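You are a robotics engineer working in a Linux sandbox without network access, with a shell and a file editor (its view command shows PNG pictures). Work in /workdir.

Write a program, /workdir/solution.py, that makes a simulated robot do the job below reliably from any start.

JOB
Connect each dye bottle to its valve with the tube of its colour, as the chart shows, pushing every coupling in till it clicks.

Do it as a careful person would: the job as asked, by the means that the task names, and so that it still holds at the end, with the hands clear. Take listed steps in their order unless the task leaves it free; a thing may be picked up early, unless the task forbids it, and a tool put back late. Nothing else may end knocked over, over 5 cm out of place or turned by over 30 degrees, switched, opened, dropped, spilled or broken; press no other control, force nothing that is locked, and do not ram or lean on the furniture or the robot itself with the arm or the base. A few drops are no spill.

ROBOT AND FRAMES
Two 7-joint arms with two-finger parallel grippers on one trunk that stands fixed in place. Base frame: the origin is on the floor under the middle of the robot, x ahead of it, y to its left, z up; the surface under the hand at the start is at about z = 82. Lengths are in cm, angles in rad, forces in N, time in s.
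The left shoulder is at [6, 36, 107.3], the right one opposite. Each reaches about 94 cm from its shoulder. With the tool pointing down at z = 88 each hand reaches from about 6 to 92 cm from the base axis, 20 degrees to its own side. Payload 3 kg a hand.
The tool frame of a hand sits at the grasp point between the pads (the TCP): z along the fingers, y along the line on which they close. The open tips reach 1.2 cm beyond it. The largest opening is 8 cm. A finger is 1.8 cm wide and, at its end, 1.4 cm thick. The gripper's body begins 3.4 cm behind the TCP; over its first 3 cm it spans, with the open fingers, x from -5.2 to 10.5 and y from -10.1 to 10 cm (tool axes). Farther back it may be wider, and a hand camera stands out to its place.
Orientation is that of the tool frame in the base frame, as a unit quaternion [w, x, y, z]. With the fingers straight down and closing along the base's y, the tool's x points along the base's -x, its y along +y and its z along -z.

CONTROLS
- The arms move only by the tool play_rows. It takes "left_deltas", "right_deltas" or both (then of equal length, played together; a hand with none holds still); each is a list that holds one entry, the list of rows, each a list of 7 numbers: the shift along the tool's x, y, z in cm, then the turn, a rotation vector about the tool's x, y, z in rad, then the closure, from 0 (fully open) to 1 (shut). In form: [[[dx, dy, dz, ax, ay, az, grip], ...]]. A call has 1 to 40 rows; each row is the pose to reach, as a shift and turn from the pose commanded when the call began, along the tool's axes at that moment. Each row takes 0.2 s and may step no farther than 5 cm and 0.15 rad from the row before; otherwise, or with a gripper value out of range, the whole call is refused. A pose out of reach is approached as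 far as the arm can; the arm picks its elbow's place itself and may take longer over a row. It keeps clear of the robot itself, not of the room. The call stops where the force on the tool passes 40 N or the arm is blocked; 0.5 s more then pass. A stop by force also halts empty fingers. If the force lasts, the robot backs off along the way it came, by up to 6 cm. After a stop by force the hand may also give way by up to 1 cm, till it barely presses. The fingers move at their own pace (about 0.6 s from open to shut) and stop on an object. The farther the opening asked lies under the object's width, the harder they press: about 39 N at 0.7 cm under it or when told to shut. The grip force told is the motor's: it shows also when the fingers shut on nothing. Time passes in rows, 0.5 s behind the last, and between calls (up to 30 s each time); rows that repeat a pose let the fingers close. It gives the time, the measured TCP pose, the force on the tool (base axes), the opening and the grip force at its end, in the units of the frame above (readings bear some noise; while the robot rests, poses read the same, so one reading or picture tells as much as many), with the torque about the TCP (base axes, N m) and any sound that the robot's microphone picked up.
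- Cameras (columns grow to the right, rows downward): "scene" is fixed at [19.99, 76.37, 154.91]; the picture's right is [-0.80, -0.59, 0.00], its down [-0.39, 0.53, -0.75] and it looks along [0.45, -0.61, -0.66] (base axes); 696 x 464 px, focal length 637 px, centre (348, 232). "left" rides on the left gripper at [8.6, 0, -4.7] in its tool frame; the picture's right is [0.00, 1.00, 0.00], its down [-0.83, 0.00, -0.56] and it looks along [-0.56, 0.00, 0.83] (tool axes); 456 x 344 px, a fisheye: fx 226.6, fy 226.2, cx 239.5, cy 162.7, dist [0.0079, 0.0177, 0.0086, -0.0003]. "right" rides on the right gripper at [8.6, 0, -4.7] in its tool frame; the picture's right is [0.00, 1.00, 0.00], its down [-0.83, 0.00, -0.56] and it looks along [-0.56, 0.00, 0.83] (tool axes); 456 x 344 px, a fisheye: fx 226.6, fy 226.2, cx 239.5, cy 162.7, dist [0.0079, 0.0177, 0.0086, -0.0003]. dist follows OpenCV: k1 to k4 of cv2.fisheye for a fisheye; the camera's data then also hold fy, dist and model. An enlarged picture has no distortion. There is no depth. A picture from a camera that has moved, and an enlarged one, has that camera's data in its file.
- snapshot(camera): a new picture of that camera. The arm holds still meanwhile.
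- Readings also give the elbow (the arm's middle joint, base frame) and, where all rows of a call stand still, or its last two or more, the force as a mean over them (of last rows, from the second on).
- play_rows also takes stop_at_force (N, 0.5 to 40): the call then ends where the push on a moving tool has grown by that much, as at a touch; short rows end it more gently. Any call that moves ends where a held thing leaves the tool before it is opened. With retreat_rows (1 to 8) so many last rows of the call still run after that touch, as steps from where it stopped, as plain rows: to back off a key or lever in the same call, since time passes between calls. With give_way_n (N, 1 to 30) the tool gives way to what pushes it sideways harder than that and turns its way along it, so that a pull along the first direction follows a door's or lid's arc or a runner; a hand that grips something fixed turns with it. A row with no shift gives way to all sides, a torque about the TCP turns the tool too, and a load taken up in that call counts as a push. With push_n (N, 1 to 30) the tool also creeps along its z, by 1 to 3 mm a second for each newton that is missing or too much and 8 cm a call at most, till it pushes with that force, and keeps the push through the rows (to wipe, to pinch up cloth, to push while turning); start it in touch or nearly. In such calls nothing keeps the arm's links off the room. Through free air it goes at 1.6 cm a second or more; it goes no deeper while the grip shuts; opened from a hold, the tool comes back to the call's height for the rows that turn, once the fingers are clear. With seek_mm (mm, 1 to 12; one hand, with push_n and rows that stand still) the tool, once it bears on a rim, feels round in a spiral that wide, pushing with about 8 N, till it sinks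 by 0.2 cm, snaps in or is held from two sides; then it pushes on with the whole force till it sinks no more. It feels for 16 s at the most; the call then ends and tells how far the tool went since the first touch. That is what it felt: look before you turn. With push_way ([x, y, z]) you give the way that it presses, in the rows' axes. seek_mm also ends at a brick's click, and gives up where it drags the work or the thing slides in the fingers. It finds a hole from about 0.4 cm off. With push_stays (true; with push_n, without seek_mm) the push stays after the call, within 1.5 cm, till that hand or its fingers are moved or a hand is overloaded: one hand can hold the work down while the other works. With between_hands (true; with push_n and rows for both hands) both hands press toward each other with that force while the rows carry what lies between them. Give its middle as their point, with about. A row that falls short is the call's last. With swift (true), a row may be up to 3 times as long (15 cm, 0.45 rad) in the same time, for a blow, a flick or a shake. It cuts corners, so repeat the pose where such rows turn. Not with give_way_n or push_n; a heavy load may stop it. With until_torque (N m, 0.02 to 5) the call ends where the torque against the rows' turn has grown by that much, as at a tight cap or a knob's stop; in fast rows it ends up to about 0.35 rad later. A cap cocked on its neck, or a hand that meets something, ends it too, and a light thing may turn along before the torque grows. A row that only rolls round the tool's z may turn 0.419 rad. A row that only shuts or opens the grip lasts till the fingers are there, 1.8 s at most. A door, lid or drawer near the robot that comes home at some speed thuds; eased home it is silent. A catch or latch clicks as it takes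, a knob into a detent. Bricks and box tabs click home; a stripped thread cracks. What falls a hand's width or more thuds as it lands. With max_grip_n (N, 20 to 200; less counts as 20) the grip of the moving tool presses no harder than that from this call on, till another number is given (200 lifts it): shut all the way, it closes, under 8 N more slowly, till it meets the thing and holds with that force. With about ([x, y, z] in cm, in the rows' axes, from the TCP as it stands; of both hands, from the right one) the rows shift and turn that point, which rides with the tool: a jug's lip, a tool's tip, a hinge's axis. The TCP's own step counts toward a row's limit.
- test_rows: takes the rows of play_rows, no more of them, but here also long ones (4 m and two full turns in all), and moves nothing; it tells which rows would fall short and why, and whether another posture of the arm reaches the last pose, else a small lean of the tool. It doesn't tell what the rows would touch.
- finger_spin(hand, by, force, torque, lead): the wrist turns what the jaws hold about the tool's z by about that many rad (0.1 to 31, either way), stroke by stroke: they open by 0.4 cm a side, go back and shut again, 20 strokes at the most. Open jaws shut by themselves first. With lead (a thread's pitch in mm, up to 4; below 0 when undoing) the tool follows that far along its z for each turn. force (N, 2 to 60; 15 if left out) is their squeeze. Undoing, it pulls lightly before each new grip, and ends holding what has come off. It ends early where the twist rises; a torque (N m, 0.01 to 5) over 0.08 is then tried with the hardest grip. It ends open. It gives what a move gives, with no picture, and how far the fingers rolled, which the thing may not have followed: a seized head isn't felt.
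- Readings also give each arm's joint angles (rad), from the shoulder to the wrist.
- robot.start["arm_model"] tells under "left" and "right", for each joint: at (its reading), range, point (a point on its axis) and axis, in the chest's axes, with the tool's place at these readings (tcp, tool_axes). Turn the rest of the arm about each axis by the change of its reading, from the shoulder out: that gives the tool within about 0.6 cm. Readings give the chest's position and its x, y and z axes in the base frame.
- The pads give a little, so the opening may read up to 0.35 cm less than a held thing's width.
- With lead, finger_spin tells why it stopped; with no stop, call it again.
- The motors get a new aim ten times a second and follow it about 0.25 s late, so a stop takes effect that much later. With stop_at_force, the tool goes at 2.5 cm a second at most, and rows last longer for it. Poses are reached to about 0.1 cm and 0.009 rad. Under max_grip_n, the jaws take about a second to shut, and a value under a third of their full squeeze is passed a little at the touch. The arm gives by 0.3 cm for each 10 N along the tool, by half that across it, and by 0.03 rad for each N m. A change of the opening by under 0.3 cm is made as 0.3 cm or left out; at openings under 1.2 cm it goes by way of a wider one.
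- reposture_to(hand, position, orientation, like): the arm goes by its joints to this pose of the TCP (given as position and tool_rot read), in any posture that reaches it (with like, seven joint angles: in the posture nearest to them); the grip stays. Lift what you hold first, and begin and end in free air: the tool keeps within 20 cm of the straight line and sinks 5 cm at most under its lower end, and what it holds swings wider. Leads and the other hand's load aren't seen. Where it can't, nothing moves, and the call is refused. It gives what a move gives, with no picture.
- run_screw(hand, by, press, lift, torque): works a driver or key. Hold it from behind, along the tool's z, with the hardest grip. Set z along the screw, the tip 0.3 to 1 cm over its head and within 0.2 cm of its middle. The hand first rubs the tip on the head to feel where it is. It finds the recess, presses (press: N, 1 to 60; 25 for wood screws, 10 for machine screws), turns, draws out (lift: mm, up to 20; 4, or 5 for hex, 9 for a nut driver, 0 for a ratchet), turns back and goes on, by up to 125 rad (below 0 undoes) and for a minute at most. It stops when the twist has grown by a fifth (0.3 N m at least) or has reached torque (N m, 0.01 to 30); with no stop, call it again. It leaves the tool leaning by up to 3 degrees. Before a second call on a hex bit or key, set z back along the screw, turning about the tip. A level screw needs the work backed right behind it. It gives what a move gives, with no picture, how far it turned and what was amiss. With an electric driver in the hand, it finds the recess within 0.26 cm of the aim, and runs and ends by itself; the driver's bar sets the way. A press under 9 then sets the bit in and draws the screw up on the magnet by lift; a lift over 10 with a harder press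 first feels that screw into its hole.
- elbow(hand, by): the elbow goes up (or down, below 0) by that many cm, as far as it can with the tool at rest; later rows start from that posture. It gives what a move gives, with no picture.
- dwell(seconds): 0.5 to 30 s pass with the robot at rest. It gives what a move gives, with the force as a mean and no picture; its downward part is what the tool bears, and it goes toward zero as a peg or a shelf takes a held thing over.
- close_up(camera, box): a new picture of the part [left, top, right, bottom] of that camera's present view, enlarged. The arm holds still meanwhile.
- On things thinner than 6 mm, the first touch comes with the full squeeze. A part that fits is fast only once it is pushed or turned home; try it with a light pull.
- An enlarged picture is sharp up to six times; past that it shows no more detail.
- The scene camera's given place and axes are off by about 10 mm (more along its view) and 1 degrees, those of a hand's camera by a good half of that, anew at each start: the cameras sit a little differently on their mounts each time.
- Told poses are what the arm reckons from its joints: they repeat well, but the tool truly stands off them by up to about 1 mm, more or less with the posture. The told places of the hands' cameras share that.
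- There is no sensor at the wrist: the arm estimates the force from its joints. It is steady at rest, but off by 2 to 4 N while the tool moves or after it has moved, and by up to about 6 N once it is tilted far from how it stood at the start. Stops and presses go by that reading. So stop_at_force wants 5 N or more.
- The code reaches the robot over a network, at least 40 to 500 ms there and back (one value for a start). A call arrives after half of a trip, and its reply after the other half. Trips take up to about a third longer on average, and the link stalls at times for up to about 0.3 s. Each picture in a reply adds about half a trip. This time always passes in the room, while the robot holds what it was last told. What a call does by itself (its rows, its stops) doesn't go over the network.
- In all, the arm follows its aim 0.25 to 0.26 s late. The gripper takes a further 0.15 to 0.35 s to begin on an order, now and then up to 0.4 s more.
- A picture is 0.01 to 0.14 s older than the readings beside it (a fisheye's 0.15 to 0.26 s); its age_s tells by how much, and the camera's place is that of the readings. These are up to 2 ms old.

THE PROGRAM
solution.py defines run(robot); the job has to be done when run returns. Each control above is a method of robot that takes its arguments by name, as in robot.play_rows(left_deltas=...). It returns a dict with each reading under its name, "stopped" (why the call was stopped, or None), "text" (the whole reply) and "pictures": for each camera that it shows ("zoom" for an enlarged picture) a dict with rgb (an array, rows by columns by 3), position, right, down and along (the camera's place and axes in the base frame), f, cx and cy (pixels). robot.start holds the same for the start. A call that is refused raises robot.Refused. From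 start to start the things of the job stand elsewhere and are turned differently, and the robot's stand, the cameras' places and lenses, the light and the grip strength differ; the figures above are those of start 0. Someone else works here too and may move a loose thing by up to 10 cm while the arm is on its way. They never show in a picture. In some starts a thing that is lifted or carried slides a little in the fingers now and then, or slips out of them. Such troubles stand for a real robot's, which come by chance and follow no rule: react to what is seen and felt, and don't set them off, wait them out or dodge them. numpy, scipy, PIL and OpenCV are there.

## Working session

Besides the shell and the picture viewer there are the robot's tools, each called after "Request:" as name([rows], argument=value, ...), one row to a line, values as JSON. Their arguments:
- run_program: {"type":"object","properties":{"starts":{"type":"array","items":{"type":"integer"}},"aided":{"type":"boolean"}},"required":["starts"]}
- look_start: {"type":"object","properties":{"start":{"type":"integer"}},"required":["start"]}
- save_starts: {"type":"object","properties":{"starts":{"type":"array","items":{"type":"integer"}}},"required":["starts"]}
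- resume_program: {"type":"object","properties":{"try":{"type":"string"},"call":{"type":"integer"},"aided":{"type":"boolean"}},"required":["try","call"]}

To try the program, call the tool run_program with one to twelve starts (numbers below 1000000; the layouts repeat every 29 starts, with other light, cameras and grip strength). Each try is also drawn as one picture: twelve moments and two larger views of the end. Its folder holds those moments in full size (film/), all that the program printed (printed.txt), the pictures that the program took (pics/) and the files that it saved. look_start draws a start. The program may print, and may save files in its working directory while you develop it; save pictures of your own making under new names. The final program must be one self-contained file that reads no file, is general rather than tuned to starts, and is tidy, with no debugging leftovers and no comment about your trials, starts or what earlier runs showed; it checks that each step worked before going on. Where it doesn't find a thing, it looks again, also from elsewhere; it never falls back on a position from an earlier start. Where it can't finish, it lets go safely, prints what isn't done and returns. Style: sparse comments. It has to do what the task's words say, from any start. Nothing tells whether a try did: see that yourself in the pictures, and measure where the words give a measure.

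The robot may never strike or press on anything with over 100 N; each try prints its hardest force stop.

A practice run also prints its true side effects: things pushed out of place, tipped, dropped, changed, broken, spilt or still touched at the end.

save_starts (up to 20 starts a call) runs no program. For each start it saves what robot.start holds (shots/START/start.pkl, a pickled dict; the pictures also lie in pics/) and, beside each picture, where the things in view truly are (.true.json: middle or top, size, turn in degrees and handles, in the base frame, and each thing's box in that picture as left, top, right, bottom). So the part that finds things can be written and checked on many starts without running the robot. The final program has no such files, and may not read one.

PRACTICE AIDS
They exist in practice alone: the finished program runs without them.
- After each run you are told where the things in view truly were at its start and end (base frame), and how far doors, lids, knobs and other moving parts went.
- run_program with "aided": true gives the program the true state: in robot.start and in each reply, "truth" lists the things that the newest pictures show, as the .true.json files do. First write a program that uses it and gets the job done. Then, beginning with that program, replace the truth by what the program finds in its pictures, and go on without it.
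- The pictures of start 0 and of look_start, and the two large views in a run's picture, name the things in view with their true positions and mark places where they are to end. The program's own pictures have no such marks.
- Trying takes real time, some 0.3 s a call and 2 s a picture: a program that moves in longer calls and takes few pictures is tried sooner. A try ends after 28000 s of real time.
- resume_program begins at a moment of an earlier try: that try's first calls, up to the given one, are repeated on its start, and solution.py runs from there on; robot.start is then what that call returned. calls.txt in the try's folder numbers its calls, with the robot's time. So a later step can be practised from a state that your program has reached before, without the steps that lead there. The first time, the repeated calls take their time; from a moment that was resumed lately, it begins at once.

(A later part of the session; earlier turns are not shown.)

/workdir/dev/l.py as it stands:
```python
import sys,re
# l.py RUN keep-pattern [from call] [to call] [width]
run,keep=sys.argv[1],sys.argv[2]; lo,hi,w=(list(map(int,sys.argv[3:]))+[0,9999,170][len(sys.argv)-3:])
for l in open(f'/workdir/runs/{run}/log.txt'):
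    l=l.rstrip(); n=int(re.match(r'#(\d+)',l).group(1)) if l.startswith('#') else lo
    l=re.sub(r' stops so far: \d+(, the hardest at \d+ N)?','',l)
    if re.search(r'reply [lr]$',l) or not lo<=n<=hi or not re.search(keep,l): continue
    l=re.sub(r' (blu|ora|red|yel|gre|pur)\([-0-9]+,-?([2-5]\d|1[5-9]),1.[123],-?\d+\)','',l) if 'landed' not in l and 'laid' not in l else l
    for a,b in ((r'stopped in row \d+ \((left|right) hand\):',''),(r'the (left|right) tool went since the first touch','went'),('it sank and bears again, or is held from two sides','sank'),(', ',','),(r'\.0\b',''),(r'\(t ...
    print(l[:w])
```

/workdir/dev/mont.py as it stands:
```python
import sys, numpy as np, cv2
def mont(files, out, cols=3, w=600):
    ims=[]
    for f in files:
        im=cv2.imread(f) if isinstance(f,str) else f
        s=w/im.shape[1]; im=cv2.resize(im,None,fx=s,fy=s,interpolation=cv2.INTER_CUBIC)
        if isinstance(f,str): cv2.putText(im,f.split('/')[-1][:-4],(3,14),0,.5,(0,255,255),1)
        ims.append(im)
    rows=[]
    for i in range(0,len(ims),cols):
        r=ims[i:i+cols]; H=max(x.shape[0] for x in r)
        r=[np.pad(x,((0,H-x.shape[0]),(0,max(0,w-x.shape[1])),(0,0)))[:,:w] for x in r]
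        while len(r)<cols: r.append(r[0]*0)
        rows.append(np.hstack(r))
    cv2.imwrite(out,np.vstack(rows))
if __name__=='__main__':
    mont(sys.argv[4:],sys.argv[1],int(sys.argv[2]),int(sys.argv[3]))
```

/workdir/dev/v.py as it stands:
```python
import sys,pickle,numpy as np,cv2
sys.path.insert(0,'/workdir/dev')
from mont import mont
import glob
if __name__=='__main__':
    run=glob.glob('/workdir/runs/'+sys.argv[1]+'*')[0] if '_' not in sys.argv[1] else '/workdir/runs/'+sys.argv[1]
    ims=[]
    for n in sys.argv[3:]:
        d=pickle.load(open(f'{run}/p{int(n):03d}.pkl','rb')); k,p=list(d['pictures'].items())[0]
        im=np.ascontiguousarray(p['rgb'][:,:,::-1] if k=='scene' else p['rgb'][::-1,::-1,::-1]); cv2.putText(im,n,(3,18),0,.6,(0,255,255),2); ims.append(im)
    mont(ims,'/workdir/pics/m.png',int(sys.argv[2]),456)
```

Request:
run_program(starts=[112,113,114,115,116,117,118,119,120,121,122,123], aided=true)

```text
start 112: the program ran to its end; ended at 1445 s after 662 calls; force stops 2, the hardest at 40 N; side effects: none; picture: runs/036_start112/film.png
truly, at the start (base frame, cm): red tube middle [59.3, -36.5, 82.8]; red coupling middle [69.8, -35.0, 83.2], turned -93.0 degrees; red coupling middle [69.6, -39.0, 83.2], turned -93.0 degrees; yellow tube middle [53.1, 16.4, 82.8]; yellow coupling middle [63.6, 18.5, 83.2], turned -90.0 degrees; yellow coupling middle [63.6, 14.5, 83.2], turned -90.0 degrees; blue tube middle [53.0, 32.5, 82.8]; blue coupling middle [63.6, 34.5, 83.2], turned -90.0 degrees; blue coupling middle [63.6, 30.5, 83.2], turned -90.0 degrees; green tube middle [58.8, -44.5, 82.8]; green coupling middle [69.4, -43.0, 83.2], turned -93.0 degrees; green coupling middle [69.2, -47.0, 83.2], turned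 -93.0 degrees; orange tube middle [53.1, 24.4, 82.8]; orange coupling middle [63.6, 26.5, 83.2], turned -90.0 degrees; orange coupling middle [63.6, 22.5, 83.2], turned -90.0 degrees; purple tube middle [59.7, -28.5, 82.8]
truly, at the end (base frame, cm): red tube middle [55.1, 6.7, 87.0]; red coupling middle [58.5, -0.9, 84.6], turned -91.0 degrees; red coupling middle [66.9, 7.5, 90.8], turned -90.0 degrees; yellow tube middle [55.1, 2.0, 84.9]; yellow coupling middle [58.6, 7.5, 84.6], turned -90.0 degrees; yellow coupling middle [66.9, 3.3, 90.8], turned -90.0 degrees; blue tube middle [55.0, -1.6, 87.0]; blue coupling middle [58.5, -9.2, 84.6], turned -91.0 degrees; blue coupling middle [66.8, -0.9, 90.8], turned -90.0 degrees; green tube middle [55.0, -3.3, 84.6]; green coupling middle [58.6, 3.3, 84.6], turned -90.0 degrees; green coupling middle [66.8, -5.1, 90.8], turned -90.0 degrees; orange tube middle [55.8, -7.1, 87.6]; orange coupling middle [58.5, -13.5, 84.6], turned -91.0 degrees; orange coupling middle [66.8, -9.3, 90.8], turned -91.0 degrees; purple tube middle [54.5, -12.7, 85.1]
time 1444.4 troubles 0 12 snaps 0 pops

start 113: the program ran to its end; ended at 1305 s after 653 calls; force stops 4, the hardest at 40 N; side effects: none; picture: runs/036_start113/film.png
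truly, at the start (base frame, cm): red tube middle [57.3, -44.5, 82.8]; red coupling middle [66.2, -38.6, 83.2], turned -68.0 degrees; red coupling middle [67.7, -42.3, 83.2], turned -68.0 degrees; yellow tube middle [46.8, 7.0, 82.8]; yellow coupling middle [57.4, 8.6, 83.2], turned -93.0 degrees; yellow coupling middle [57.2, 4.6, 83.2], turned -93.0 degrees; blue tube middle [47.5, 23.1, 82.8]; blue coupling middle [58.1, 24.6, 83.2], turned -93.0 degrees; blue coupling middle [57.9, 20.6, 83.2], turned -93.0 degrees; green tube middle [60.3, -51.9, 82.8]; green coupling middle [69.2, -46.0, 83.2], turned -68.0 degrees; green coupling middle [70.7, -49.7, 83.2], turned -68.0 degrees; orange tube middle [47.2, 15.0, 82.8]; orange coupling middle [57.7, 16.6, 83.2], turned -93.0 degrees; orange coupling middle [57.5, 12.6, 83.2], turned -93.0 degrees; purple tube middle [54.2, -37.1, 82.8]
truly, at the end (base frame, cm): red tube middle [50.2, -3.6, 86.8]; red coupling middle [53.6, -11.1, 84.6], turned -89.0 degrees; red coupling middle [61.7, -2.5, 90.8], turned -88.0 degrees; yellow tube middle [50.5, -8.6, 84.8]; yellow coupling middle [53.4, -2.7, 84.6], turned -88.0 degrees; yellow coupling middle [61.8, -6.7, 90.8], turned -88.0 degrees; blue tube middle [49.9, -12.1, 87.3]; blue coupling middle [53.9, -19.5, 84.6], turned -89.0 degrees; blue coupling middle [61.9, -10.9, 90.8], turned -88.0 degrees; green tube middle [49.6, -14.5, 85.1]; green coupling middle [53.5, -6.9, 84.6], turned -88.0 degrees; green coupling middle [62.0, -15.1, 90.8], turned -88.0 degrees; orange tube middle [49.5, -23.6, 89.8]; orange coupling middle [54.0, -23.7, 84.6], turned -89.0 degrees; orange coupling middle [62.1, -19.3, 90.8], turned -88.0 degrees; purple tube middle [49.8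, -22.9, 85.2]
time 1304.6 troubles 0 12 snaps 0 pops

start 114: the program ran to its end; ended at 1333 s after 661 calls; force stops 1, the hardest at 40 N; side effects: none; picture: runs/036_start114/film.png
truly, at the start (base frame, cm): red tube middle [71.5, -33.9, 82.8]; red coupling middle [82.0, -32.1, 83.2], turned -92.0 degrees; red coupling middle [81.9, -36.1, 83.2], turned -92.0 degrees; yellow tube middle [61.6, 17.4, 82.8]; yellow coupling middle [72.1, 19.2, 83.2], turned -91.0 degrees; yellow coupling middle [72.0, 15.2, 83.2], turned -91.0 degrees; blue tube middle [61.9, 33.5, 82.8]; blue coupling middle [72.4, 35.2, 83.2], turned -91.0 degrees; blue coupling middle [72.4, 31.2, 83.2], turned -91.0 degrees; green tube middle [71.2, -41.9, 82.8]; green coupling middle [81.8, -40.1, 83.2], turned -92.0 degrees; green coupling middle [81.7, -44.1, 83.2], turned -92.0 degrees; orange tube middle [61.8, 25.4, 82.8]; orange coupling middle [72.3, 27.2, 83.2], turned -91.0 degrees; orange coupling middle [72.2, 23.2, 83.2], turned -91.0 degrees; purple tube middle [71.7, -25.9, 82.8]
truly, at the end (base frame, cm): red tube middle [63.3, 6.1, 86.9]; red coupling middle [66.7, -1.4, 84.6], turned -89.0 degrees; red coupling middle [74.9, 7.1, 90.8], turned -89.0 degrees; yellow tube middle [63.7, 1.2, 84.8]; yellow coupling middle [66.6, 7.0, 84.6], turned -89.0 degrees; yellow coupling middle [75.0, 2.9, 90.8], turned -89.0 degrees; blue tube middle [63.2, -2.3, 87.1]; blue coupling middle [66.9, -9.8, 84.6], turned -89.0 degrees; blue coupling middle [75.0, -1.3, 90.8], turned -89.0 degrees; green tube middle [63.2, -3.8, 84.6]; green coupling middle [66.7, 2.8, 84.6], turned -89.0 degrees; green coupling middle [75.0, -5.5, 90.8], turned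 -89.0 degrees; orange tube middle [63.6, -15.8, 87.8]; orange coupling middle [66.9, -14.0, 84.6], turned -89.0 degrees; orange coupling middle [75.2, -9.7, 90.8], turned -89.0 degrees; purple tube middle [64.7, -13.4, 85.2]
time 1332.6 troubles 0 12 snaps 0 pops

start 115: the program ran to its end; ended at 1346 s after 647 calls; force stops 1, the hardest at 40 N; side effects: none; picture: runs/036_start115/film.png
truly, at the start (base frame, cm): red tube middle [53.0, -30.4, 82.8]; red coupling middle [63.7, -30.6, 83.2], turned -102.0 degrees; red coupling middle [62.9, -34.5, 83.2], turned -102.0 degrees; yellow tube middle [48.1, 21.4, 82.8]; yellow coupling middle [58.6, 23.5, 83.2], turned -90.0 degrees; yellow coupling middle [58.6, 19.5, 83.2], turned -90.0 degrees; blue tube middle [48.1, 37.5, 82.8]; blue coupling middle [58.6, 39.5, 83.2], turned -90.0 degrees; blue coupling middle [58.6, 35.5, 83.2], turned -90.0 degrees; green tube middle [51.4, -38.3, 82.8]; green coupling middle [62.1, -38.4, 83.2], turned -102.0 degrees; green coupling middle [61.2, -42.3, 83.2], turned -102.0 degrees; orange tube middle [48.1, 29.4, 82.8]; orange coupling middle [58.6, 31.5, 83.2], turned -90.0 degrees; orange coupling middle [58.6, 27.5, 83.2], turned -90.0 degrees; purple tube middle [54.6, -22.6, 82.8]
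truly, at the end (base frame, cm): red tube middle [49.6, 11.6, 87.1]; red coupling middle [53.2, 4.1, 84.6], turned -90.0 degrees; red coupling middle [61.5, 12.5, 90.8], turned -90.0 degrees; yellow tube middle [50.2, 6.6, 84.7]; yellow coupling middle [53.2, 12.5, 84.6], turned -90.0 degrees; yellow coupling middle [61.5, 8.3, 90.8], turned -90.0 degrees; blue tube middle [49.2, 3.2, 87.4]; blue coupling middle [53.1, -4.3, 84.6], turned -91.0 degrees; blue coupling middle [61.5, 4.1, 90.8], turned -90.0 degrees; green tube middle [49.1, 0.9, 85.1]; green coupling middle [53.2, 8.3, 84.6], turned -90.0 degrees; green coupling middle [61.5, -0.1, 90.8], turned -90.0 degrees; orange tube middle [48.6, -7.9, 89.9]; orange coupling middle [53.2, -8.5, 84.6], turned -90.0 degrees; orange coupling middle [61.4, -4.3, 90.8], turned -90.0 degrees; purple tube middle [49.0, -7.8, 85.3]
time 1345.9 troubles 0 12 snaps 0 pops

start 116: the program ran to its end; ended at 1301 s after 643 calls; force stops 0; side effects: none; picture: runs/036_start116/film.png
truly, at the start (base frame, cm): red tube middle [65.5, -28.7, 82.8]; red coupling middle [75.4, -32.5, 83.2], turned -122.0 degrees; red coupling middle [73.4, -35.9, 83.2], turned -122.0 degrees; yellow tube middle [53.1, 21.4, 82.8]; yellow coupling middle [63.6, 23.5, 83.2], turned -90.0 degrees; yellow coupling middle [63.6, 19.5, 83.2], turned -90.0 degrees; blue tube middle [53.1, 37.5, 82.8]; blue coupling middle [63.6, 39.5, 83.2], turned -90.0 degrees; blue coupling middle [63.6, 35.5, 83.2], turned -90.0 degrees; green tube middle [61.3, -35.5, 82.8]; green coupling middle [71.3, -39.3, 83.2], turned -122.0 degrees; green coupling middle [69.2, -42.7, 83.2], turned -122.0 degrees; orange tube middle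 [53.1, 29.4, 82.8]; orange coupling middle [63.6, 31.5, 83.2], turned -90.0 degrees; orange coupling middle [63.6, 27.5, 83.2], turned -90.0 degrees; purple tube middle [69.6, -21.9, 82.8]
truly, at the end (base frame, cm): red tube middle [54.8, 11.6, 87.0]; red coupling middle [58.2, 4.1, 84.6], turned -90.0 degrees; red coupling middle [66.5, 12.5, 90.8], turned -90.0 degrees; yellow tube middle [55.3, 6.6, 84.7]; yellow coupling middle [58.2, 12.5, 84.6], turned -90.0 degrees; yellow coupling middle [66.5, 8.3, 90.8], turned -90.0 degrees; blue tube middle [54.5, 3.3, 87.1]; blue coupling middle [58.2, -4.3, 84.6], turned -90.0 degrees; blue coupling middle [66.5, 4.1, 90.8], turned -90.0 degrees; green tube middle [54.9, 1.5, 84.6]; green coupling middle [58.2, 8.3, 84.6], turned -90.0 degrees; green coupling middle [66.5, -0.1, 90.8], turned -90.0 degrees; orange tube middle [54.1, -9.5, 89.1]; orange coupling middle [58.2, -8.5, 84.6], turned -90.0 degrees; orange coupling middle [66.5, -4.3, 90.8], turned -90.0 degrees; purple tube middle [54.5, -8.1, 85.3]
time 1300.7 troubles 0 12 snaps 0 pops

start 117: the program ran to its end; ended at 1599 s after 710 calls; force stops 0; side effects: none; picture: runs/036_start117/film.png
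truly, at the start (base frame, cm): red tube middle [56.3, -35.9, 82.8]; red coupling middle [66.8, -34.0, 83.2], turned -91.0 degrees; red coupling middle [66.8, -38.0, 83.2], turned -90.0 degrees; yellow tube middle [53.1, 16.4, 82.8]; yellow coupling middle [63.6, 18.5, 83.2], turned -90.0 degrees; yellow coupling middle [63.6, 14.5, 83.2], turned -90.0 degrees; blue tube middle [53.0, 32.5, 82.8]; blue coupling middle [63.6, 34.5, 83.2], turned -90.0 degrees; blue coupling middle [63.6, 30.5, 83.2], turned -90.0 degrees; green tube middle [56.2, -43.9, 82.8]; green coupling middle [66.7, -42.0, 83.2], turned -91.0 degrees; green coupling middle [66.7, -46.0, 83.2], turned -90.0 degrees; orange tube middle [53.1, 24.4, 82.8]; orange coupling middle [63.6, 26.5, 83.2], turned -90.0 degrees; orange coupling middle [63.6, 22.5, 83.2], turned -90.0 degrees; purple tube middle [56.4, -28.0, 82.8]
truly, at the end (base frame, cm): red tube middle [54.7, 6.4, 87.0]; red coupling middle [58.3, -0.9, 84.6], turned -90.0 degrees; red coupling middle [66.6, 7.4, 90.8], turned -90.0 degrees; yellow tube middle [57.4, 2.7, 86.7]; yellow coupling middle [58.3, 7.5, 84.6], turned -91.0 degrees; yellow coupling middle [66.6, 3.2, 90.8], turned -90.0 degrees; blue tube middle [54.5, -1.8, 87.4]; blue coupling middle [58.2, -9.3, 84.6], turned -91.0 degrees; blue coupling middle [66.6, -1.0, 90.8], turned -90.0 degrees; green tube middle [54.1, -4.0, 85.2]; green coupling middle [58.3, 3.3, 84.6], turned -90.0 degrees; green coupling middle [66.5, -5.2, 90.8], turned -90.0 degrees; orange tube middle [54.6, -15.2, 88.6]; orange coupling middle [58.2, -13.5, 84.6], turned -90.0 degrees; orange coupling middle [66.5, -9.4, 90.8], turned -90.0 degrees; purple tube middle [54.1, -12.6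, 85.1]
Trying again: the fingers don't get down to the orange tube
time 1598.5 troubles 1 12 snaps 0 pops

start 118: the program ran to its end; ended at 1299 s after 636 calls; force stops 0; side effects: none; picture: runs/036_start118/film.png
truly, at the start (base frame, cm): red tube middle [61.1, -38.6, 82.8]; red coupling middle [71.5, -36.0, 83.2], turned -87.0 degrees; red coupling middle [71.6, -40.0, 83.2], turned -87.0 degrees; yellow tube middle [56.5, 11.9, 82.8]; yellow coupling middle [67.1, 13.2, 83.2], turned -94.0 degrees; yellow coupling middle [66.8, 9.2, 83.2], turned -94.0 degrees; blue tube middle [57.5, 27.9, 82.8]; blue coupling middle [68.1, 29.2, 83.2], turned -94.0 degrees; blue coupling middle [67.9, 25.2, 83.2], turned -94.0 degrees; green tube middle [61.5, -46.6, 82.8]; green coupling middle [71.8, -44.0, 83.2], turned -87.0 degrees; green coupling middle [72.0, -48.0, 83.2], turned -87.0 degrees; orange tube middle [57.0, 19.9, 82.8]; orange coupling middle [67.6, 21.2, 83.2], turned -94.0 degrees; orange coupling middle [67.3, 17.2, 83.2], turned -94.0 degrees; purple tube middle [60.7, -30.6, 82.8]
truly, at the end (base frame, cm): red tube middle [61.5, 0.9, 86.9]; red coupling middle [64.9, -6.6, 84.6], turned -90.0 degrees; red coupling middle [73.1, 1.8, 90.8], turned -90.0 degrees; yellow tube middle [61.0, -3.6, 85.0]; yellow coupling middle [64.8, 1.8, 84.6], turned -90.0 degrees; yellow coupling middle [73.1, -2.4, 90.8], turned -90.0 degrees; blue tube middle [61.4, -7.4, 86.9]; blue coupling middle [65.0, -15.0, 84.6], turned -90.0 degrees; blue coupling middle [73.2, -6.6, 90.8], turned -90.0 degrees; green tube middle [61.3, -8.9, 84.6]; green coupling middle [64.8, -2.4, 84.6], turned -90.0 degrees; green coupling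 middle [73.2, -10.8, 90.8], turned -90.0 degrees; orange tube middle [61.9, -13.7, 89.1]; orange coupling middle [73.3, -15.0, 90.8], turned -90.0 degrees; orange coupling middle [65.0, -19.2, 84.6], turned -90.0 degrees; purple tube middle [61.7, -17.5, 84.7]
time 1298.5 troubles 0 12 snaps 0 pops

start 119: the program ran to its end; ended at 1506 s after 656 calls; force stops 0; side effects: none; picture: runs/036_start119/film.png
truly, at the start (base frame, cm): red tube middle [65.5, -32.8, 82.8]; red coupling middle [76.1, -31.1, 83.2], turned -92.0 degrees; red coupling middle [75.9, -35.1, 83.2], turned -92.0 degrees; yellow tube middle [58.1, 16.4, 82.8]; yellow coupling middle [68.6, 18.5, 83.2], turned -90.0 degrees; yellow coupling middle [68.6, 14.5, 83.2], turned -90.0 degrees; blue tube middle [58.0, 32.5, 82.8]; blue coupling middle [68.6, 34.5, 83.2], turned -90.0 degrees; blue coupling middle [68.6, 30.5, 83.2], turned -90.0 degrees; green tube middle [65.2, -40.7, 82.8]; green coupling middle [75.8, -39.1, 83.2], turned -92.0 degrees; green coupling middle [75.7, -43.1, 83.2], turned -92.0 degrees; orange tube middle [58.1, 24.4, 82.8]; orange coupling middle [68.6, 26.5, 83.2], turned -90.0 degrees; orange coupling middle [68.6, 22.5, 83.2], turned -90.0 degrees; purple tube middle [65.8, -24.8, 82.8]
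truly, at the end (base frame, cm): red tube middle [60.1, 6.6, 86.8]; red coupling middle [63.4, -1.0, 84.6], turned -90.0 degrees; red coupling middle [71.6, 7.4, 90.8], turned -90.0 degrees; yellow tube middle [60.5, 1.5, 84.8]; yellow coupling middle [63.3, 7.4, 84.6], turned -90.0 degrees; yellow coupling middle [71.7, 3.2, 90.8], turned -90.0 degrees; blue tube middle [59.8, -1.8, 87.0]; blue coupling middle [63.4, -9.4, 84.6], turned -90.0 degrees; blue coupling middle [71.7, -1.0, 90.8], turned -90.0 degrees; green tube middle [60.1, -3.5, 84.6]; green coupling middle [63.4, 3.2, 84.6], turned -90.0 degrees; green coupling middle [71.7, -5.2, 90.8], turned -90.0 degrees; orange tube middle [59.7, -14.9, 88.7]; orange coupling middle [63.5, -13.6, 84.6], turned -90.0 degrees; orange coupling middle [71.7, -9.4, 90.8], turned -90.0 degrees; purple tube middle [61.4, -13.1, 85.3]
time 1505.8 troubles 0 12 snaps 0 pops

start 120: the program ran to its end; ended at 1540 s after 730 calls; force stops 0; side effects: none; picture: runs/036_start120/film.png
truly, at the start (base frame, cm): red tube middle [65.5, -40.6, 82.8]; red coupling middle [75.9, -38.5, 83.2], turned -90.0 degrees; red coupling middle [75.9, -42.5, 83.2], turned -90.0 degrees; yellow tube middle [56.1, 6.9, 82.8]; yellow coupling middle [66.6, 8.6, 83.2], turned -92.0 degrees; yellow coupling middle [66.5, 4.6, 83.2], turned -92.0 degrees; blue tube middle [56.5, 22.9, 82.8]; blue coupling middle [67.1, 24.6, 83.2], turned -92.0 degrees; blue coupling middle [66.9, 20.6, 83.2], turned -92.0 degrees; green tube middle [65.5, -48.6, 82.8]; green coupling middle [76.0, -46.5, 83.2], turned -90.0 degrees; green coupling middle [76.0, -50.5, 83.2], turned -90.0 degrees; orange tube middle [56.3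, 14.9, 82.8]; orange coupling middle [66.8, 16.6, 83.2], turned -92.0 degrees; orange coupling middle [66.7, 12.6, 83.2], turned -92.0 degrees; purple tube middle [65.5, -32.6, 82.8]
truly, at the end (base frame, cm): red tube middle [59.8, -3.7, 87.1]; red coupling middle [63.4, -10.9, 84.6], turned -90.0 degrees; red coupling middle [71.8, -2.5, 90.8], turned -90.0 degrees; yellow tube middle [62.1, -6.9, 86.6]; yellow coupling middle [63.5, -2.5, 84.6], turned -90.0 degrees; yellow coupling middle [71.7, -6.7, 90.8], turned -90.0 degrees; blue tube middle [59.8, -11.7, 87.1]; blue coupling middle [63.4, -19.3, 84.6], turned -91.0 degrees; blue coupling middle [71.8, -10.9, 90.8], turned -90.0 degrees; green tube middle [59.7, -13.1, 84.7]; green coupling middle [63.5, -6.7, 84.6], turned -90.0 degrees; green coupling middle [71.7, -15.1, 90.8], turned -90.0 degrees; orange tube middle [59.5, -24.7, 88.9]; orange coupling middle [63.3, -23.5, 84.6], turned -90.0 degrees; orange coupling middle [71.7, -19.3, 90.8], turned -90.0 degrees; purple tube middle [62.0, -22.3, 85.0]
Trying again: another tube is pinched with the purple coupling
Trying again: the purple coupling sits badly in the fingers
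Trying again: the fingers don't get down to the purple tube
time 1539.6 troubles 3 12 snaps 0 pops

start 121: the program ran to its end; ended at 1364 s after 654 calls; force stops 2, the hardest at 40 N; side effects: none; picture: runs/036_start121/film.png
truly, at the start (base frame, cm): red tube middle [43.2, -30.5, 82.8]; red coupling middle [53.4, -27.2, 83.2], turned -83.0 degrees; red coupling middle [53.8, -31.2, 83.2], turned -83.0 degrees; yellow tube middle [42.2, 22.0, 82.8]; yellow coupling middle [52.7, 23.7, 83.2], turned -92.0 degrees; yellow coupling middle [52.6, 19.7, 83.2], turned -92.0 degrees; blue tube middle [42.8, 38.1, 82.8]; blue coupling middle [53.4, 39.7, 83.2], turned -92.0 degrees; blue coupling middle [53.2, 35.7, 83.2], turned -92.0 degrees; green tube middle [44.1, -38.4, 82.8]; green coupling middle [54.3, -35.2, 83.2], turned -83.0 degrees; green coupling middle [54.8, -39.2, 83.2], turned -83.0 degrees; orange tube middle [42.5, 30.0, 82.8]; orange coupling middle [53.0, 31.7, 83.2], turned -92.0 degrees; orange coupling middle [52.9, 27.7, 83.2], turned -92.0 degrees; purple tube middle [42.3, -22.5, 82.8]
truly, at the end (base frame, cm): red tube middle [44.9, 11.4, 87.0]; red coupling middle [48.4, 3.9, 84.6], turned -89.0 degrees; red coupling middle [56.5, 12.5, 90.8], turned -89.0 degrees; yellow tube middle [45.4, 6.4, 84.7]; yellow coupling middle [48.2, 12.3, 84.6], turned -89.0 degrees; yellow coupling middle [56.6, 8.3, 90.8], turned -89.0 degrees; blue tube middle [44.9, 3.1, 86.9]; blue coupling middle [48.6, -4.5, 84.6], turned -89.0 degrees; blue coupling middle [56.7, 4.1, 90.8], turned -89.0 degrees; green tube middle [44.9, 1.5, 84.6]; green coupling middle [48.3, 8.1, 84.6], turned -89.0 degrees; green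 coupling middle [56.8, -0.1, 90.8], turned -89.0 degrees; orange tube middle [43.9, -6.7, 89.9]; orange coupling middle [48.7, -8.7, 84.6], turned -89.0 degrees; orange coupling middle [56.9, -4.3, 90.8], turned -89.0 degrees; purple tube middle [45.1, -8.5, 85.4]
Trying again: the right hand can't reach [ 40.   31.5 126.6]
time 1363.3 troubles 1 12 snaps 0 pops

start 122: the program ran to its end; ended at 1807 s after 805 calls; force stops 0; side effects: none; picture: runs/036_start122/film.png
truly, at the start (base frame, cm): red tube middle [54.8, -34.1, 82.8]; red coupling middle [65.4, -33.9, 83.2], turned -100.0 degrees; red coupling middle [64.7, -37.8, 83.2], turned -100.0 degrees; yellow tube middle [53.1, 16.4, 82.8]; yellow coupling middle [63.6, 18.5, 83.2], turned -90.0 degrees; yellow coupling middle [63.6, 14.5, 83.2], turned -90.0 degrees; blue tube middle [53.0, 32.5, 82.8]; blue coupling middle [63.6, 34.5, 83.2], turned -90.0 degrees; blue coupling middle [63.6, 30.5, 83.2], turned -90.0 degrees; green tube middle [53.3, -42.0, 82.8]; green coupling middle [64.0, -41.8, 83.2], turned -100.0 degrees; green coupling middle [63.3, -45.7, 83.2], turned -100.0 degrees; orange tube middle [53.1, 24.4, 82.8]; orange coupling middle [63.6, 26.5, 83.2], turned -90.0 degrees; orange coupling middle [63.6, 22.5, 83.2], turned -90.0 degrees; purple tube middle [56.1, -26.3, 82.8]
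truly, at the end (base frame, cm): red tube middle [55.2, 8.2, 86.8]; red coupling middle [57.7, 0.4, 84.6], turned -95.0 degrees; red coupling middle [66.7, 8.0, 90.8], turned -95.0 degrees; yellow tube middle [54.2, 3.6, 85.0]; yellow coupling middle [58.4, 8.7, 84.6], turned -95.0 degrees; yellow coupling middle [66.3, 3.8, 90.8], turned -95.0 degrees; blue tube middle [55.0, -0.1, 86.8]; blue coupling middle [65.9, -0.4, 90.8], turned -95.0 degrees; blue coupling middle [56.9, -8.0, 84.6], turned -95.0 degrees; green tube middle [54.8, -3.7, 86.6]; green coupling middle [58.0, 4.5, 84.6], turned -95.0 degrees; green coupling middle [65.6, -4.6, 90.8], turned -95.0 degrees; orange tube middle [52.8, -13.4, 87.9]; orange coupling middle [56.5, -12.2, 84.6], turned -95.0 degrees; orange coupling middle [65.2, -8.8, 90.8], turned -95.0 degrees; purple tube middle [54.5, -12.4, 87.9]
Trying again: another tube is pinched with the purple coupling
Trying again: the blue coupling is no longer in its socket
Trying again: the blue coupling sits badly in the fingers
Trying again: the blue tube is not in the fingers as it should be
Trying again: the left hand can't be lifted: stopped in row 3 (left hand): the force on the tool changed by as much as was asked; the commanded pose now lies on the row's line, as far along as the tool got
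time 1806.3 troubles 5 12 snaps 0 pops

start 123: the program ran to its end; ended at 1351 s after 659 calls; force stops 1, the hardest at 40 N; side effects: none; picture: runs/036_start123/film.png
truly, at the start (base frame, cm): red tube middle [55.8, -41.7, 82.8]; red coupling middle [65.6, -37.7, 83.2], turned -79.0 degrees; red coupling middle [66.4, -41.6, 83.2], turned -79.0 degrees; yellow tube middle [53.1, 11.4, 82.8]; yellow coupling middle [63.5, 13.5, 83.2], turned -90.0 degrees; yellow coupling middle [63.5, 9.5, 83.2], turned -90.0 degrees; blue tube middle [53.0, 27.5, 82.8]; blue coupling middle [63.5, 29.5, 83.2], turned -90.0 degrees; blue coupling middle [63.5, 25.5, 83.2], turned -90.0 degrees; green tube middle [57.3, -49.5, 82.8]; green coupling middle [67.2, -45.5, 83.2], turned -79.0 degrees; green coupling middle [68.0, -49.4, 83.2], turned -79.0 degrees; orange tube middle [53.1, 19.4, 82.8]; orange coupling middle [63.5, 21.5, 83.2], turned -90.0 degrees; orange coupling middle [63.5, 17.5, 83.2], turned -90.0 degrees; purple tube middle [54.2, -33.9, 82.8]
truly, at the end (base frame, cm): red tube middle [54.8, 1.5, 87.1]; red coupling middle [58.4, -6.0, 84.6], turned -89.0 degrees; red coupling middle [66.6, 2.6, 90.8], turned -89.0 degrees; yellow tube middle [55.3, -3.4, 84.7]; yellow coupling middle [58.3, 2.4, 84.6], turned -89.0 degrees; yellow coupling middle [66.7, -1.6, 90.8], turned -89.0 degrees; blue tube middle [54.7, -6.9, 87.3]; blue coupling middle [58.6, -14.4, 84.6], turned -90.0 degrees; blue coupling middle [66.7, -5.8, 90.8], turned -89.0 degrees; green tube middle [54.3, -9.1, 85.1]; green coupling middle [58.4, -1.8, 84.6], turned -89.0 degrees; green coupling middle [66.8, -10.1, 90.8], turned -89.0 degrees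; orange tube middle [54.9, -20.0, 88.7]; orange coupling middle [58.6, -18.6, 84.6], turned -89.0 degrees; orange coupling middle [66.8, -14.3, 90.8], turned -89.0 degrees; purple tube middle [54.5, -17.7, 85.2]
Trying again: the right hand was stopped: stopped in row 4 (right hand): the held thing left the tool; the commanded pose is now the measured one
time 1351.2 troubles 1 12 snaps 0 pops
```

```bash
cd /workdir; for r in runs/036_*; do echo "$(basename $r) $(grep depths $r/log.txt | tail -1 | sed 's/.*depths//; s/[0-9]*: //g')"; done; grep -h -B1 -A1 "force.*40\|40 N\|passed" runs/036_start11[2345]/log.txt runs/036_start12[13]/log.txt | grep -v "stops so far: [0-9]*, the hardest at 40 N$" | cut -c1-210 | head -50; grep -c TUG runs/036_*/log.txt; grep -h "SNAG\|TUG" runs/036_*/log.txt
```

```text
036_start112  {1.2, 1.17, 1.17, 1.2, 1.22, 1.22, 1.12, 1.05, 1.13, 1.2, 1.16, 1.14} unseen set()
036_start113  {1.43, 1.5, 1.56, 1.59, 1.65, 1.68, 1.4, 1.4, 1.48, 1.51, 1.62, 1.58} unseen set()
036_start114  {1.6, 1.61, 1.71, 1.73, 1.77, 1.77, 1.56, 1.57, 1.64, 1.51, 1.76, 1.75} unseen set()
036_start115  {1.41, 1.4, 1.43, 1.36, 1.37, 1.36, 1.34, 1.32, 1.35, 1.33, 1.35, 1.27} unseen set()
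036_start116  {1.37, 1.35, 1.38, 1.33, 1.36, 1.37, 1.28, 1.27, 1.29, 1.26, 1.33, 1.28} unseen set()
036_start117  {1.39, 1.37, 1.37, 1.32, 1.34, 1.3, 1.31, 1.26, 1.31, 1.26, 1.28, 1.08} unseen set()
036_start118  {1.43, 1.42, 1.44, 1.4, 1.41, 1.42, 1.37, 1.32, 1.44, 1.33, 1.37, 1.33} unseen set()
036_start119  {1.43, 1.43, 1.47, 1.48, 1.52, 1.4, 1.34, 1.35, 1.4, 1.45, 1.49, 1.45} unseen set()
036_start120  {1.62, 1.62, 1.5, 1.7, 1.72, 1.57, 1.55, 1.62, 1.61, 1.51, 1.68, 1.67} unseen set()
036_start121  {1.43, 1.44, 1.51, 1.5, 1.56, 1.6, 1.37, 1.36, 1.47, 1.43, 1.51, 1.46} unseen set()
036_start122  {1.67, 1.58, 1.53, 1.44, 1.39, 1.13, 1.57, 1.47, 1.47, 1.36, 1.32, 1.16} unseen set()
036_start123  {1.46, 1.43, 1.46, 1.41, 1.42, 1.27, 1.38, 1.3, 1.42, 1.35, 1.4, 1.32} unseen set()
#591 p102 t1310 push 21 False [] [0.19, -0.02, 0.03] [-19.9, -3.4, 4.9] orange [57.18, -13.32, 84.81] TRUE ([57.8, -13.4, 84.6], -1.0, 0)
#592 p102 t1312    reply r heard: snap stopped in row 7 (left hand): the force on the tool passed its limit at 40 N (the readings are from after the stop)
#592 p102 t1312 push 23 True ['snap'] [0.81, -0.05, -0.01] [-4.2, -1.8, 1.4] orange [57.8, -13.36, 84.77] TRUE ([58.4, -13.4, 84.6], -1.0, 0)
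--
#611 p105 t1354 touch right 0 0.0 [-0.99, 0.37, 0.0] 2.92 [0.05, 0.01, 0.41] [-1.532, -0.445, 1.963, 2.697, 0.176, 0.223, 1.297]
#614 p105 t1359    reply r stopped in row 7 (right hand): the force on the tool passed its limit at 40 N (the readings are from after the stop)
#614 p105 t1359 touch right 0 0.0 [-0.99, 0.37, 0.0] 2.92 [-0.0, 0.08, -0.15] [-1.566, -0.454, 2.002, 2.693, 0.185, 0.213, 1.295]
--
#288 p55 t572 near red [41.57, -25.68, 82.96] [0.5, -0.87, -0.02] 0.9 TRUE ([41.9, -26.2, 82.7], -60.0, 0)
#291 p55 t577    reply r stopped in row 8 (right hand): the force on the tool passed its limit at 40 N (the readings are from after the stop)
#291 p55 t577 touch right 0 0.0 [-1.05, 0.36, 0.0] 2.92 [0.01, 0.0, -0.24] [-1.316, -0.262, 1.742, 2.827, -0.422, 0.257, 1.892]
--
#415 p74 t830 push 21 False [] [0.15, 0.04, 0.02] [-19.1, -1.0, -0.9] purple [60.25, -23.56, 91.67]
#416 p74 t832    reply r heard: snap stopped in row 6 (left hand): the force on the tool passed its limit at 40 N (the readings are from after the stop)
#416 p74 t832 push 23 True ['snap'] [0.71, 0.02, 0.09] [-6.0, 0.0, -0.3] purple [60.81, -23.57, 91.74]
--
#604 p104 t1227 touch right 0 0.0 [-1.03, 0.36, 0.0] 2.92 [-0.01, 0.0, -0.23] [1.121, 0.129, -1.295, 2.812, -1.223, 0.159, 2.068]
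#605 p104 t1228    reply r stopped in row 3 (right hand): the force on the tool passed its limit at 40 N (the readings are from after the stop)
#605 p104 t1228 width 1.3
--
#622 p107 t1266 push 21 False [] [0.39, 0.0, 0.02] [-13.2, -1.7, -0.7] orange [60.53, -19.37, 91.72] TRUE ([61.8, -19.3, 90.9], 1.0, 2)
#623 p107 t1267    reply r heard: snap stopped in row 6 (left hand): the force on the tool passed its limit at 40 N (the readings are from after the stop)
#623 p107 t1267 push 23 True ['snap'] [0.79, 0.01, 0.07] [1.2, 2.1, -1.9] orange [60.93, -19.35, 91.77] TRUE ([62.1, -19.3, 90.9], 1.0, 3)
--
#567 p101 t1164 touch right 0 0.0 [-0.22, 0.24, 0.0] 2.92 [0.07, 0.01, -0.21] [0.162, 0.363, 0.003, 2.365, -0.447, 0.209, 0.812]
#568 p101 t1165    reply r stopped in row 1 (right hand): the force on the tool passed its limit at 40 N (the readings are from after the stop)
#568 p101 t1165 width 1.32
--
#478 p84 t1006 near blue [42.61, -18.98, 82.97] [0.63, -0.78, -0.0] 0.92 TRUE ([42.8, -19.3, 82.7], -51.0, 0)
#481 p84 t1011    reply l stopped in row 9 (left hand): the force on the tool passed its limit at 40 N (the readings are from after the stop)
#481 p84 t1011 touch left 0 0.0 [-0.89, 0.38, 0.0] 2.92 [-0.02, 0.03, -0.28] [0.557, 0.632, 0.37, 2.0, -0.885, 0.243, 0.766]
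--
#83 p24 t156 near yellow [37.21, -3.68, 83.03] [0.52, -0.85, -0.02] 0.96 TRUE ([37.4, -4.2, 82.7], -59.0, 0)
#86 p24 t162    reply l stopped in row 8 (left hand): the force on the tool passed its limit at 40 N (the readings are from after the stop)
#86 p24 t162 touch left 0 0.0 [-1.02, 0.36, 0.0] 2.92 [0.07, 0.01, -0.33] [0.682, 0.307, 0.171, 2.595, -0.141, -0.113, -0.042]
--
#394 p71 t831 push 21 False [] [0.17, -0.0, 0.03] [-20.2, -5.3, 1.2] purple [55.08, -8.58, 91.57]
#395 p71 t832    reply r heard: snap stopped in row 5 (left hand): the force on the tool passed its limit at 40 N (the readings are from after the stop)
#395 p71 t832 push 23 True ['snap'] [0.84, -0.02, 0.08] [1.4, -2.0, 0.8] purple [55.75, -8.59, 91.62]
--
#44 p17 t64 touch left 0 1.44 [-0.4, 0.27, 0.0] 3.16 [-0.04, 0.01, -0.1] [-0.684, 0.904, 1.054, 2.066, -1.347, 0.672, 0.813]
#45 p17 t65    reply l stopped in row 1 (left hand): the force on the tool passed its limit at 40 N (the readings are from after the stop)
#45 p17 t65 width 1.29
runs/036_start112/log.txt:0
runs/036_start113/log.txt:0
runs/036_start114/log.txt:0
runs/036_start115/log.txt:0
runs/036_start116/log.txt:0
runs/036_start117/log.txt:0
runs/036_start118/log.txt:0
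runs/036_start119/log.txt:0
runs/036_start120/log.txt:0
runs/036_start121/log.txt:0
runs/036_start122/log.txt:1
runs/036_start123/log.txt:0
#736 p133 t1672 TUG [0.01, 0.17, 4.36] [-0.1, -0.2, -0.9]
#737 p133 t1674 SNAG 0 -1.0 3
```

```bash
cd /workdir && for s in 120 121 122 123 117; do echo == $s; python dev/l.py 036_start$s "ADVANCE|TROUBLE|laid|GONE|LOOSE|pop|SNAG|TUG|PLUGGED" 0 1200 130 | grep -B1 -A2 TROUBLE | cut -c1-140; done
```

```text
== 120
#341 p64 t734 ADVANCE purple 3 right 0 2.99
#355 p67 t765 TROUBLE another tube is pinched with the purple coupling [[-.026,-.667,-.01,2.649,.01,.96,-.044],[-.054,.318,.047,1.
#362 p69 t778 ADVANCE purple 3 right 0 2.61
#381 p73 t814 TROUBLE the purple coupling sits badly in the fingers [[-.026,-.667,-.01,2.649,.01,.96,-.044],[-1.698,-.223,2.079,2.
#393 p75 t841 laid [-6,-14.5,-.9] blu(2,33,1.2,-2) blu(2,37,1.2,-2) ora(2,25,1.2,-2) ora(2,29,1.2,-2)
#400 p77 t855 ADVANCE purple 3 right 0 0
#409 p78 t868 TROUBLE the fingers don't get down to the purple tube [[-.024,-.667,-.01,2.649,.01,.96,-.044],[.122,.304,.023,2.421,
#419 p80 t886 ADVANCE purple 3 right 0 1.5
#463 p85 t984 PLUGGED 3
== 121
#521 p91 t1106 ADVANCE orange 5 right 0 1.91 TRUE ([53,31.6,83.2],-2,0) ([52.8,27.6,83.2],-2,0)
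#534 p93 t1127 TROUBLE the right hand can't reach [ 40. 31.5 126.6] ora(-15,27,2.8,28) ora(-3,30,33.6,6) [[-.129,-.565,-.271,2.555
#545 p95 t1155 laid [-4,-22,-.9] ora(-3,-18,.8,36) ora(-3,-22,1.2,-2)
#552 p97 t1167 ADVANCE orange 5 right 0 .66 TRUE ([46.7,-19.8,83.3],-2,6) ([46.7,-15.9,82.9],36,8)
== 122
#323 p60 t739 ADVANCE purple 3 right 0 1.41
#340 p63 t776 TROUBLE another tube is pinched with the purple coupling [[-.091,-.618,-.188,2.604,-.072,.956,-.218],[.101,.049,.044
#346 p65 t787 ADVANCE purple 3 right 0 1.5
#389 p70 t889 PLUGGED 3
--
#430 p77 t983 ADVANCE blue 4 left 0 .9 TRUE ([63.6,34.4,83.2],0,0) ([63.6,30.4,83.2],0,0)
#476 p86 t1085 TROUBLE the blue coupling is no longer in its socket blu(-14,-22,.7,-62) blu(-2,-6,2.6,0) [[-.077,-.63,-.201,2.613,
#485 p89 t1101 ADVANCE blue 4 right 0 1.5 TRUE ([57.7,-9.3,84.6],0,-1) ([45.8,-24.6,82.7],-62,0)
#509 p94 t1148 TROUBLE the blue coupling sits badly in the fingers blu(-13,-22,.7,-64) blu(-2,-6,2.6,0) [[-.075,-.628,-.204,2.609,
#523 p98 t1178 ADVANCE blue 4 right 0 1.5 TRUE ([57.7,-9.3,84.6],0,-1) ([46,-24.5,82.7],-64,0)
#533 p99 t1197 TROUBLE the blue tube is not in the fingers as it should be blu(-13,-21,.7,-65) blu(-2,-6,2.6,0) [[-.075,-.628,-.20
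#550 p104 t1238 ADVANCE blue 4 left 7.95 3.68 TRUE ([57.7,-9.3,84.6],0,-1) ([46.2,-24.4,82.7],-65,0)
#560 p105 t1258 TROUBLE the left hand can't be lifted: the force on the tool changed by as much as was asked
#575 p109 t1291 ADVANCE blue 4 right 0 4 TRUE ([55.7,-9.5,83],1,18) ([46.1,-24.5,82.7],-66,0)
#621 p114 t1400 PLUGGED 4 blu(-9,-15,.7,-87)
== 123
#119 p28 t228 ADVANCE green 1 right 0 .9 TRUE ([67.2,-45.5,83.2],11,0) ([68,-49.4,83.2],11,0)
#130 p30 t245 TROUBLE the right hand was stopped: the held thing left the tool
#144 p33 t272 ADVANCE green 1 right 0 .96 TRUE ([67.8,-45,83.2],5,0) ([68.1,-49.6,83.2],6,0)
#205 p42 t409 PLUGGED 1 gre(-11,-9,.6,-56)
== 117
#616 p106 t1412 ADVANCE orange 10 right 0 0 TRUE ([58.2,-13.5,84.6],0,0) ([46,-28.9,82.7],-64,0)
#625 p107 t1428 TROUBLE the fingers don't get down to the orange tube ora(-13,-26,.8,-64) [[-.086,-.62,-.199,2.601,-.07,.958,-.23]
#633 p109 t1445 ADVANCE orange 10 right 4.57 3.47 TRUE ([58.2,-13.5,84.6],0,0) ([46,-28.9,82.7],-64,0)
#652 p111 t1494 laid [1.43,-26.52,-.9] ora(6,-27,1.3,-19)
```

```bash
cd /workdir && for r in runs/036_*; do echo "$(basename $r | cut -c10-) $(python dev/l.py $(basename $r) 'ADVANCE orange 5|laid' 400 2000 90 | sed 's/^#[0-9]* p[0-9]* t[0-9]* //; s/ADVANCE orange 5//; s/TRUE//' | cut -c1-42 | tr '\n' '|')"; done; python dev/l.py 036_start122 "." 455 478 200; python dev/l.py 036_start120 "." 338 410 170 | grep -v "track\|survey\|posture"; python dev/v.py 036_start122 4 62 63 84 85 86
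```

```text
112  left 0 2.05  ([63.6,26.4,83.2],0,0) ([63.|laid [-4,-22,-.9] ora(-11,-31,.7,-54) ora(| right 0 .09  ([55.8,-25.4,83.3],-19,4) ([|
113  right 0 .31  ([57.7,16.5,83.2],-2,0) ([57|
114  left 0 2  ([72.3,27.4,83.2],-1,0) ([72.3,|laid [-8,-22,-.9] ora(-10,-29,.7,-29) ora(| right 0 0  ([60.3,-25.4,82.7],-13,0) ([57|
115  left 0 2.03  ([58.5,31.4,83.2],0,0) ([58.|laid [-4,-22,-.9] ora(-12,-33,.6,-62) ora(| right 0 .09  ([50.9,-20.4,83.3],-16,3) ([|
116  left 0 2  ([63.6,31.4,83.2],0,0) ([63.5,2|laid [-4,-22,-.9] ora(-10,-31,.6,-51) ora(| right 0 .09  ([55.9,-20.2,82.7],-24,0) ([|
117  left 0 2.01  ([63.6,26.5,83.2],0,0) ([63.|laid [-4,-22,-.9] ora(-13,-31,.6,-66) ora(| right 0 .35  ([56,-25.3,83.3],-28,2) ([46|laid [1.43,-26.52,-.9] ora(6,-27,1.3,-19)|
118  right 0 1.84  ([67.6,21.2,83.2],-4,0) ([6|
119  left 0 2.05  ([68.6,26.4,83.2],0,0) ([68.|laid [-4,-22,-.9] ora(-10,-31,.6,-50) ora(| right 0 .09  ([61.2,-25.4,83.3],-17,2) ([|
120  right 0 .28  ([66.8,16.5,83.2],-1,0) ([66|
121  right 0 1.91  ([53,31.6,83.2],-2,0) ([52.|laid [-4,-22,-.9] ora(-3,-18,.8,36) ora(-3| right 0 .66  ([46.7,-19.8,83.3],-2,6) ([4|
122  left 0 2.01  ([63.7,26.4,83.2],-3,0) ([63|laid [-4,-23.5,-.9] ora(-11,-32,.7,-63) or| right 0 .02  ([53.8,-25.5,83.3],-28,4) ([|
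123  right 0 .79  ([63.6,21.4,83.2],0,0) ([63.|
#459 p82 t1042 aim [0,.17,0] blue [55.65,-9.3,85.28] socket [59.28,-9.5,84.63] [.744,.606,.01,1.826,-.216,.599,.929] TRUE ([56.5,-9.3,84.6],0,1)
#460 p82 t1046 in [.33,0,.07] [.2,-2.7,-.5] blue [56.58,-9.28,85.37] TRUE ([57.5,-9.3,84.6],-1,1)
#461 p82 t1050 pressed [.55,-.05,.05] [-8.2,1.8,2.5] blue [56.8,-9.33,85.35] TRUE ([57.7,-9.3,84.6],0,1)
#470 p83 t1074 posture left [.255,-.702,-.496,2.601,-.33,1.002,-.014] [-.077,-.63,-.199,2.613,-.082,.956,-.209] 0
#472 p84 t1079 track [.14,.07,-.04] .38 [10] 4 4 False
#474 p85 t1082 track [.2,.18,-.04] -.4 [5,8,10] 4 6 False
#476 p86 t1085 inside 4 blue [58.14,-8.87,84.57] [1,-.07,-.06] .49 [1.31,.44,-.02] TRUE ([57.7,-9.3,84.6],0,-1)
#476 p86 t1085 TROUBLE the blue coupling is no longer in its socket blu(-14,-22,.7,-62) blu(-2,-6,2.6,0) [[-.077,-.63,-.201,2.613,-.084,.955,-.209],[.014,.227,.45,2.307,-.312,.375,.733]]
#341 p64 t734 seen purple [75.78,-34.34,82.94] [1,0,-.01] [11.6,-21.47,-1.72] 0 True [None,1.49]
#341 p64 t734 seen purple [75.79,-30.3,82.94] [1,.02,-.01] [11.6,-17.43,-1.72] 0 False [None,None]
#341 p64 t734 ADVANCE purple 3 right 0 2.99
#344 p65 t739 near purple [75.47,-34.3,83.35] [1,.01,0] 1
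#347 p65 t745 touch right 0 1.19 [.64,.25,0] 4.42 [0,-.02,-.1] [-.056,.663,.07,1.799,.236,.492,-.841]
#348 p65 t747 width 1.32
#349 p66 t747 crossed .14
#355 p67 t765 TROUBLE another tube is pinched with the purple coupling [[-.026,-.667,-.01,2.649,.01,.96,-.044],[-.054,.318,.047,1.628,.166,1.004,-.726]]
#362 p69 t778 seen purple [76.03,-33.91,82.93] [.91,.42,-.01] [12.09,-20.99,-1.7] 0 True [None,.58]
#362 p69 t778 seen purple [75.77,-30.19,82.92] [.96,.28,-.02] [11.77,-17.27,-1.71] 0 False [None,2.61]
#362 p69 t778 ADVANCE purple 3 right 0 2.61
#365 p70 t783 near purple [75.42,-30.27,83.38] [.96,.29,-.01] 1
#368 p70 t790 touch right 0 1.8 [1.13,.24,0] 4.74 [.07,-.04,.05] [-.216,.719,.293,1.705,.044,.642,-1.173]
#369 p70 t791 width 1.32
#370 p71 t791 crossed .03
#375 p71 t804 top [-8.18,-21.21,41.91] [-1.07,.7,0]
#377 p71 t810 landed [-12.13,-14.19,10.16] [-1.06,.25,0] blu(2,33,1.2,-2) blu(2,37,1.2,-2) ora(2,25,1.2,-2) ora(2,29,1.2,-2)
#381 p73 t814 gauge purple [53.69,-16.43,92.96] [.98,-.02,-.19] .9 [-.27,.23,-.78] [1,0,.06] 1.32
#381 p73 t814 TROUBLE the purple coupling sits badly in the fingers [[-.026,-.667,-.01,2.649,.01,.96,-.044],[-1.698,-.223,2.079,2.309,.291,.744,.194]]
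#384 p74 t818 spot [-6,-14.5,-.9] .23
#393 p75 t841 laid [-6,-14.5,-.9] blu(2,33,1.2,-2) blu(2,37,1.2,-2) ora(2,25,1.2,-2) ora(2,29,1.2,-2)
#400 p77 t855 seen purple [57.96,-26.52,83.03] [.95,-.3,0] [-6.04,-13.92,-1.6] 0 False [0,0]
#400 p77 t855 seen purple [53.21,-34.21,83.01] [.74,-.68,0] [-10.67,-21.68,-1.62] 0 True [None,0]
#400 p77 t855 ADVANCE purple 3 right 0 0
#403 p78 t859 near purple [58.01,-26.46,82.88] [.95,-.31,0] .98
#406 p78 t863 touch right 0 0 [-.31,.25,0] 2.92 [-.02,.01,.82] [.117,.302,.028,2.423,-.55,.227,.976]
#409 p78 t868 touch right 0 0 [-.31,.25,0] 2.92 [0,0,.8] [.122,.304,.023,2.421,-.552,.229,.988]
#409 p78 t868 TROUBLE the fingers don't get down to the purple tube [[-.024,-.667,-.01,2.649,.01,.96,-.044],[.122,.304,.023,2.421,-.552,.229,.988]]
```

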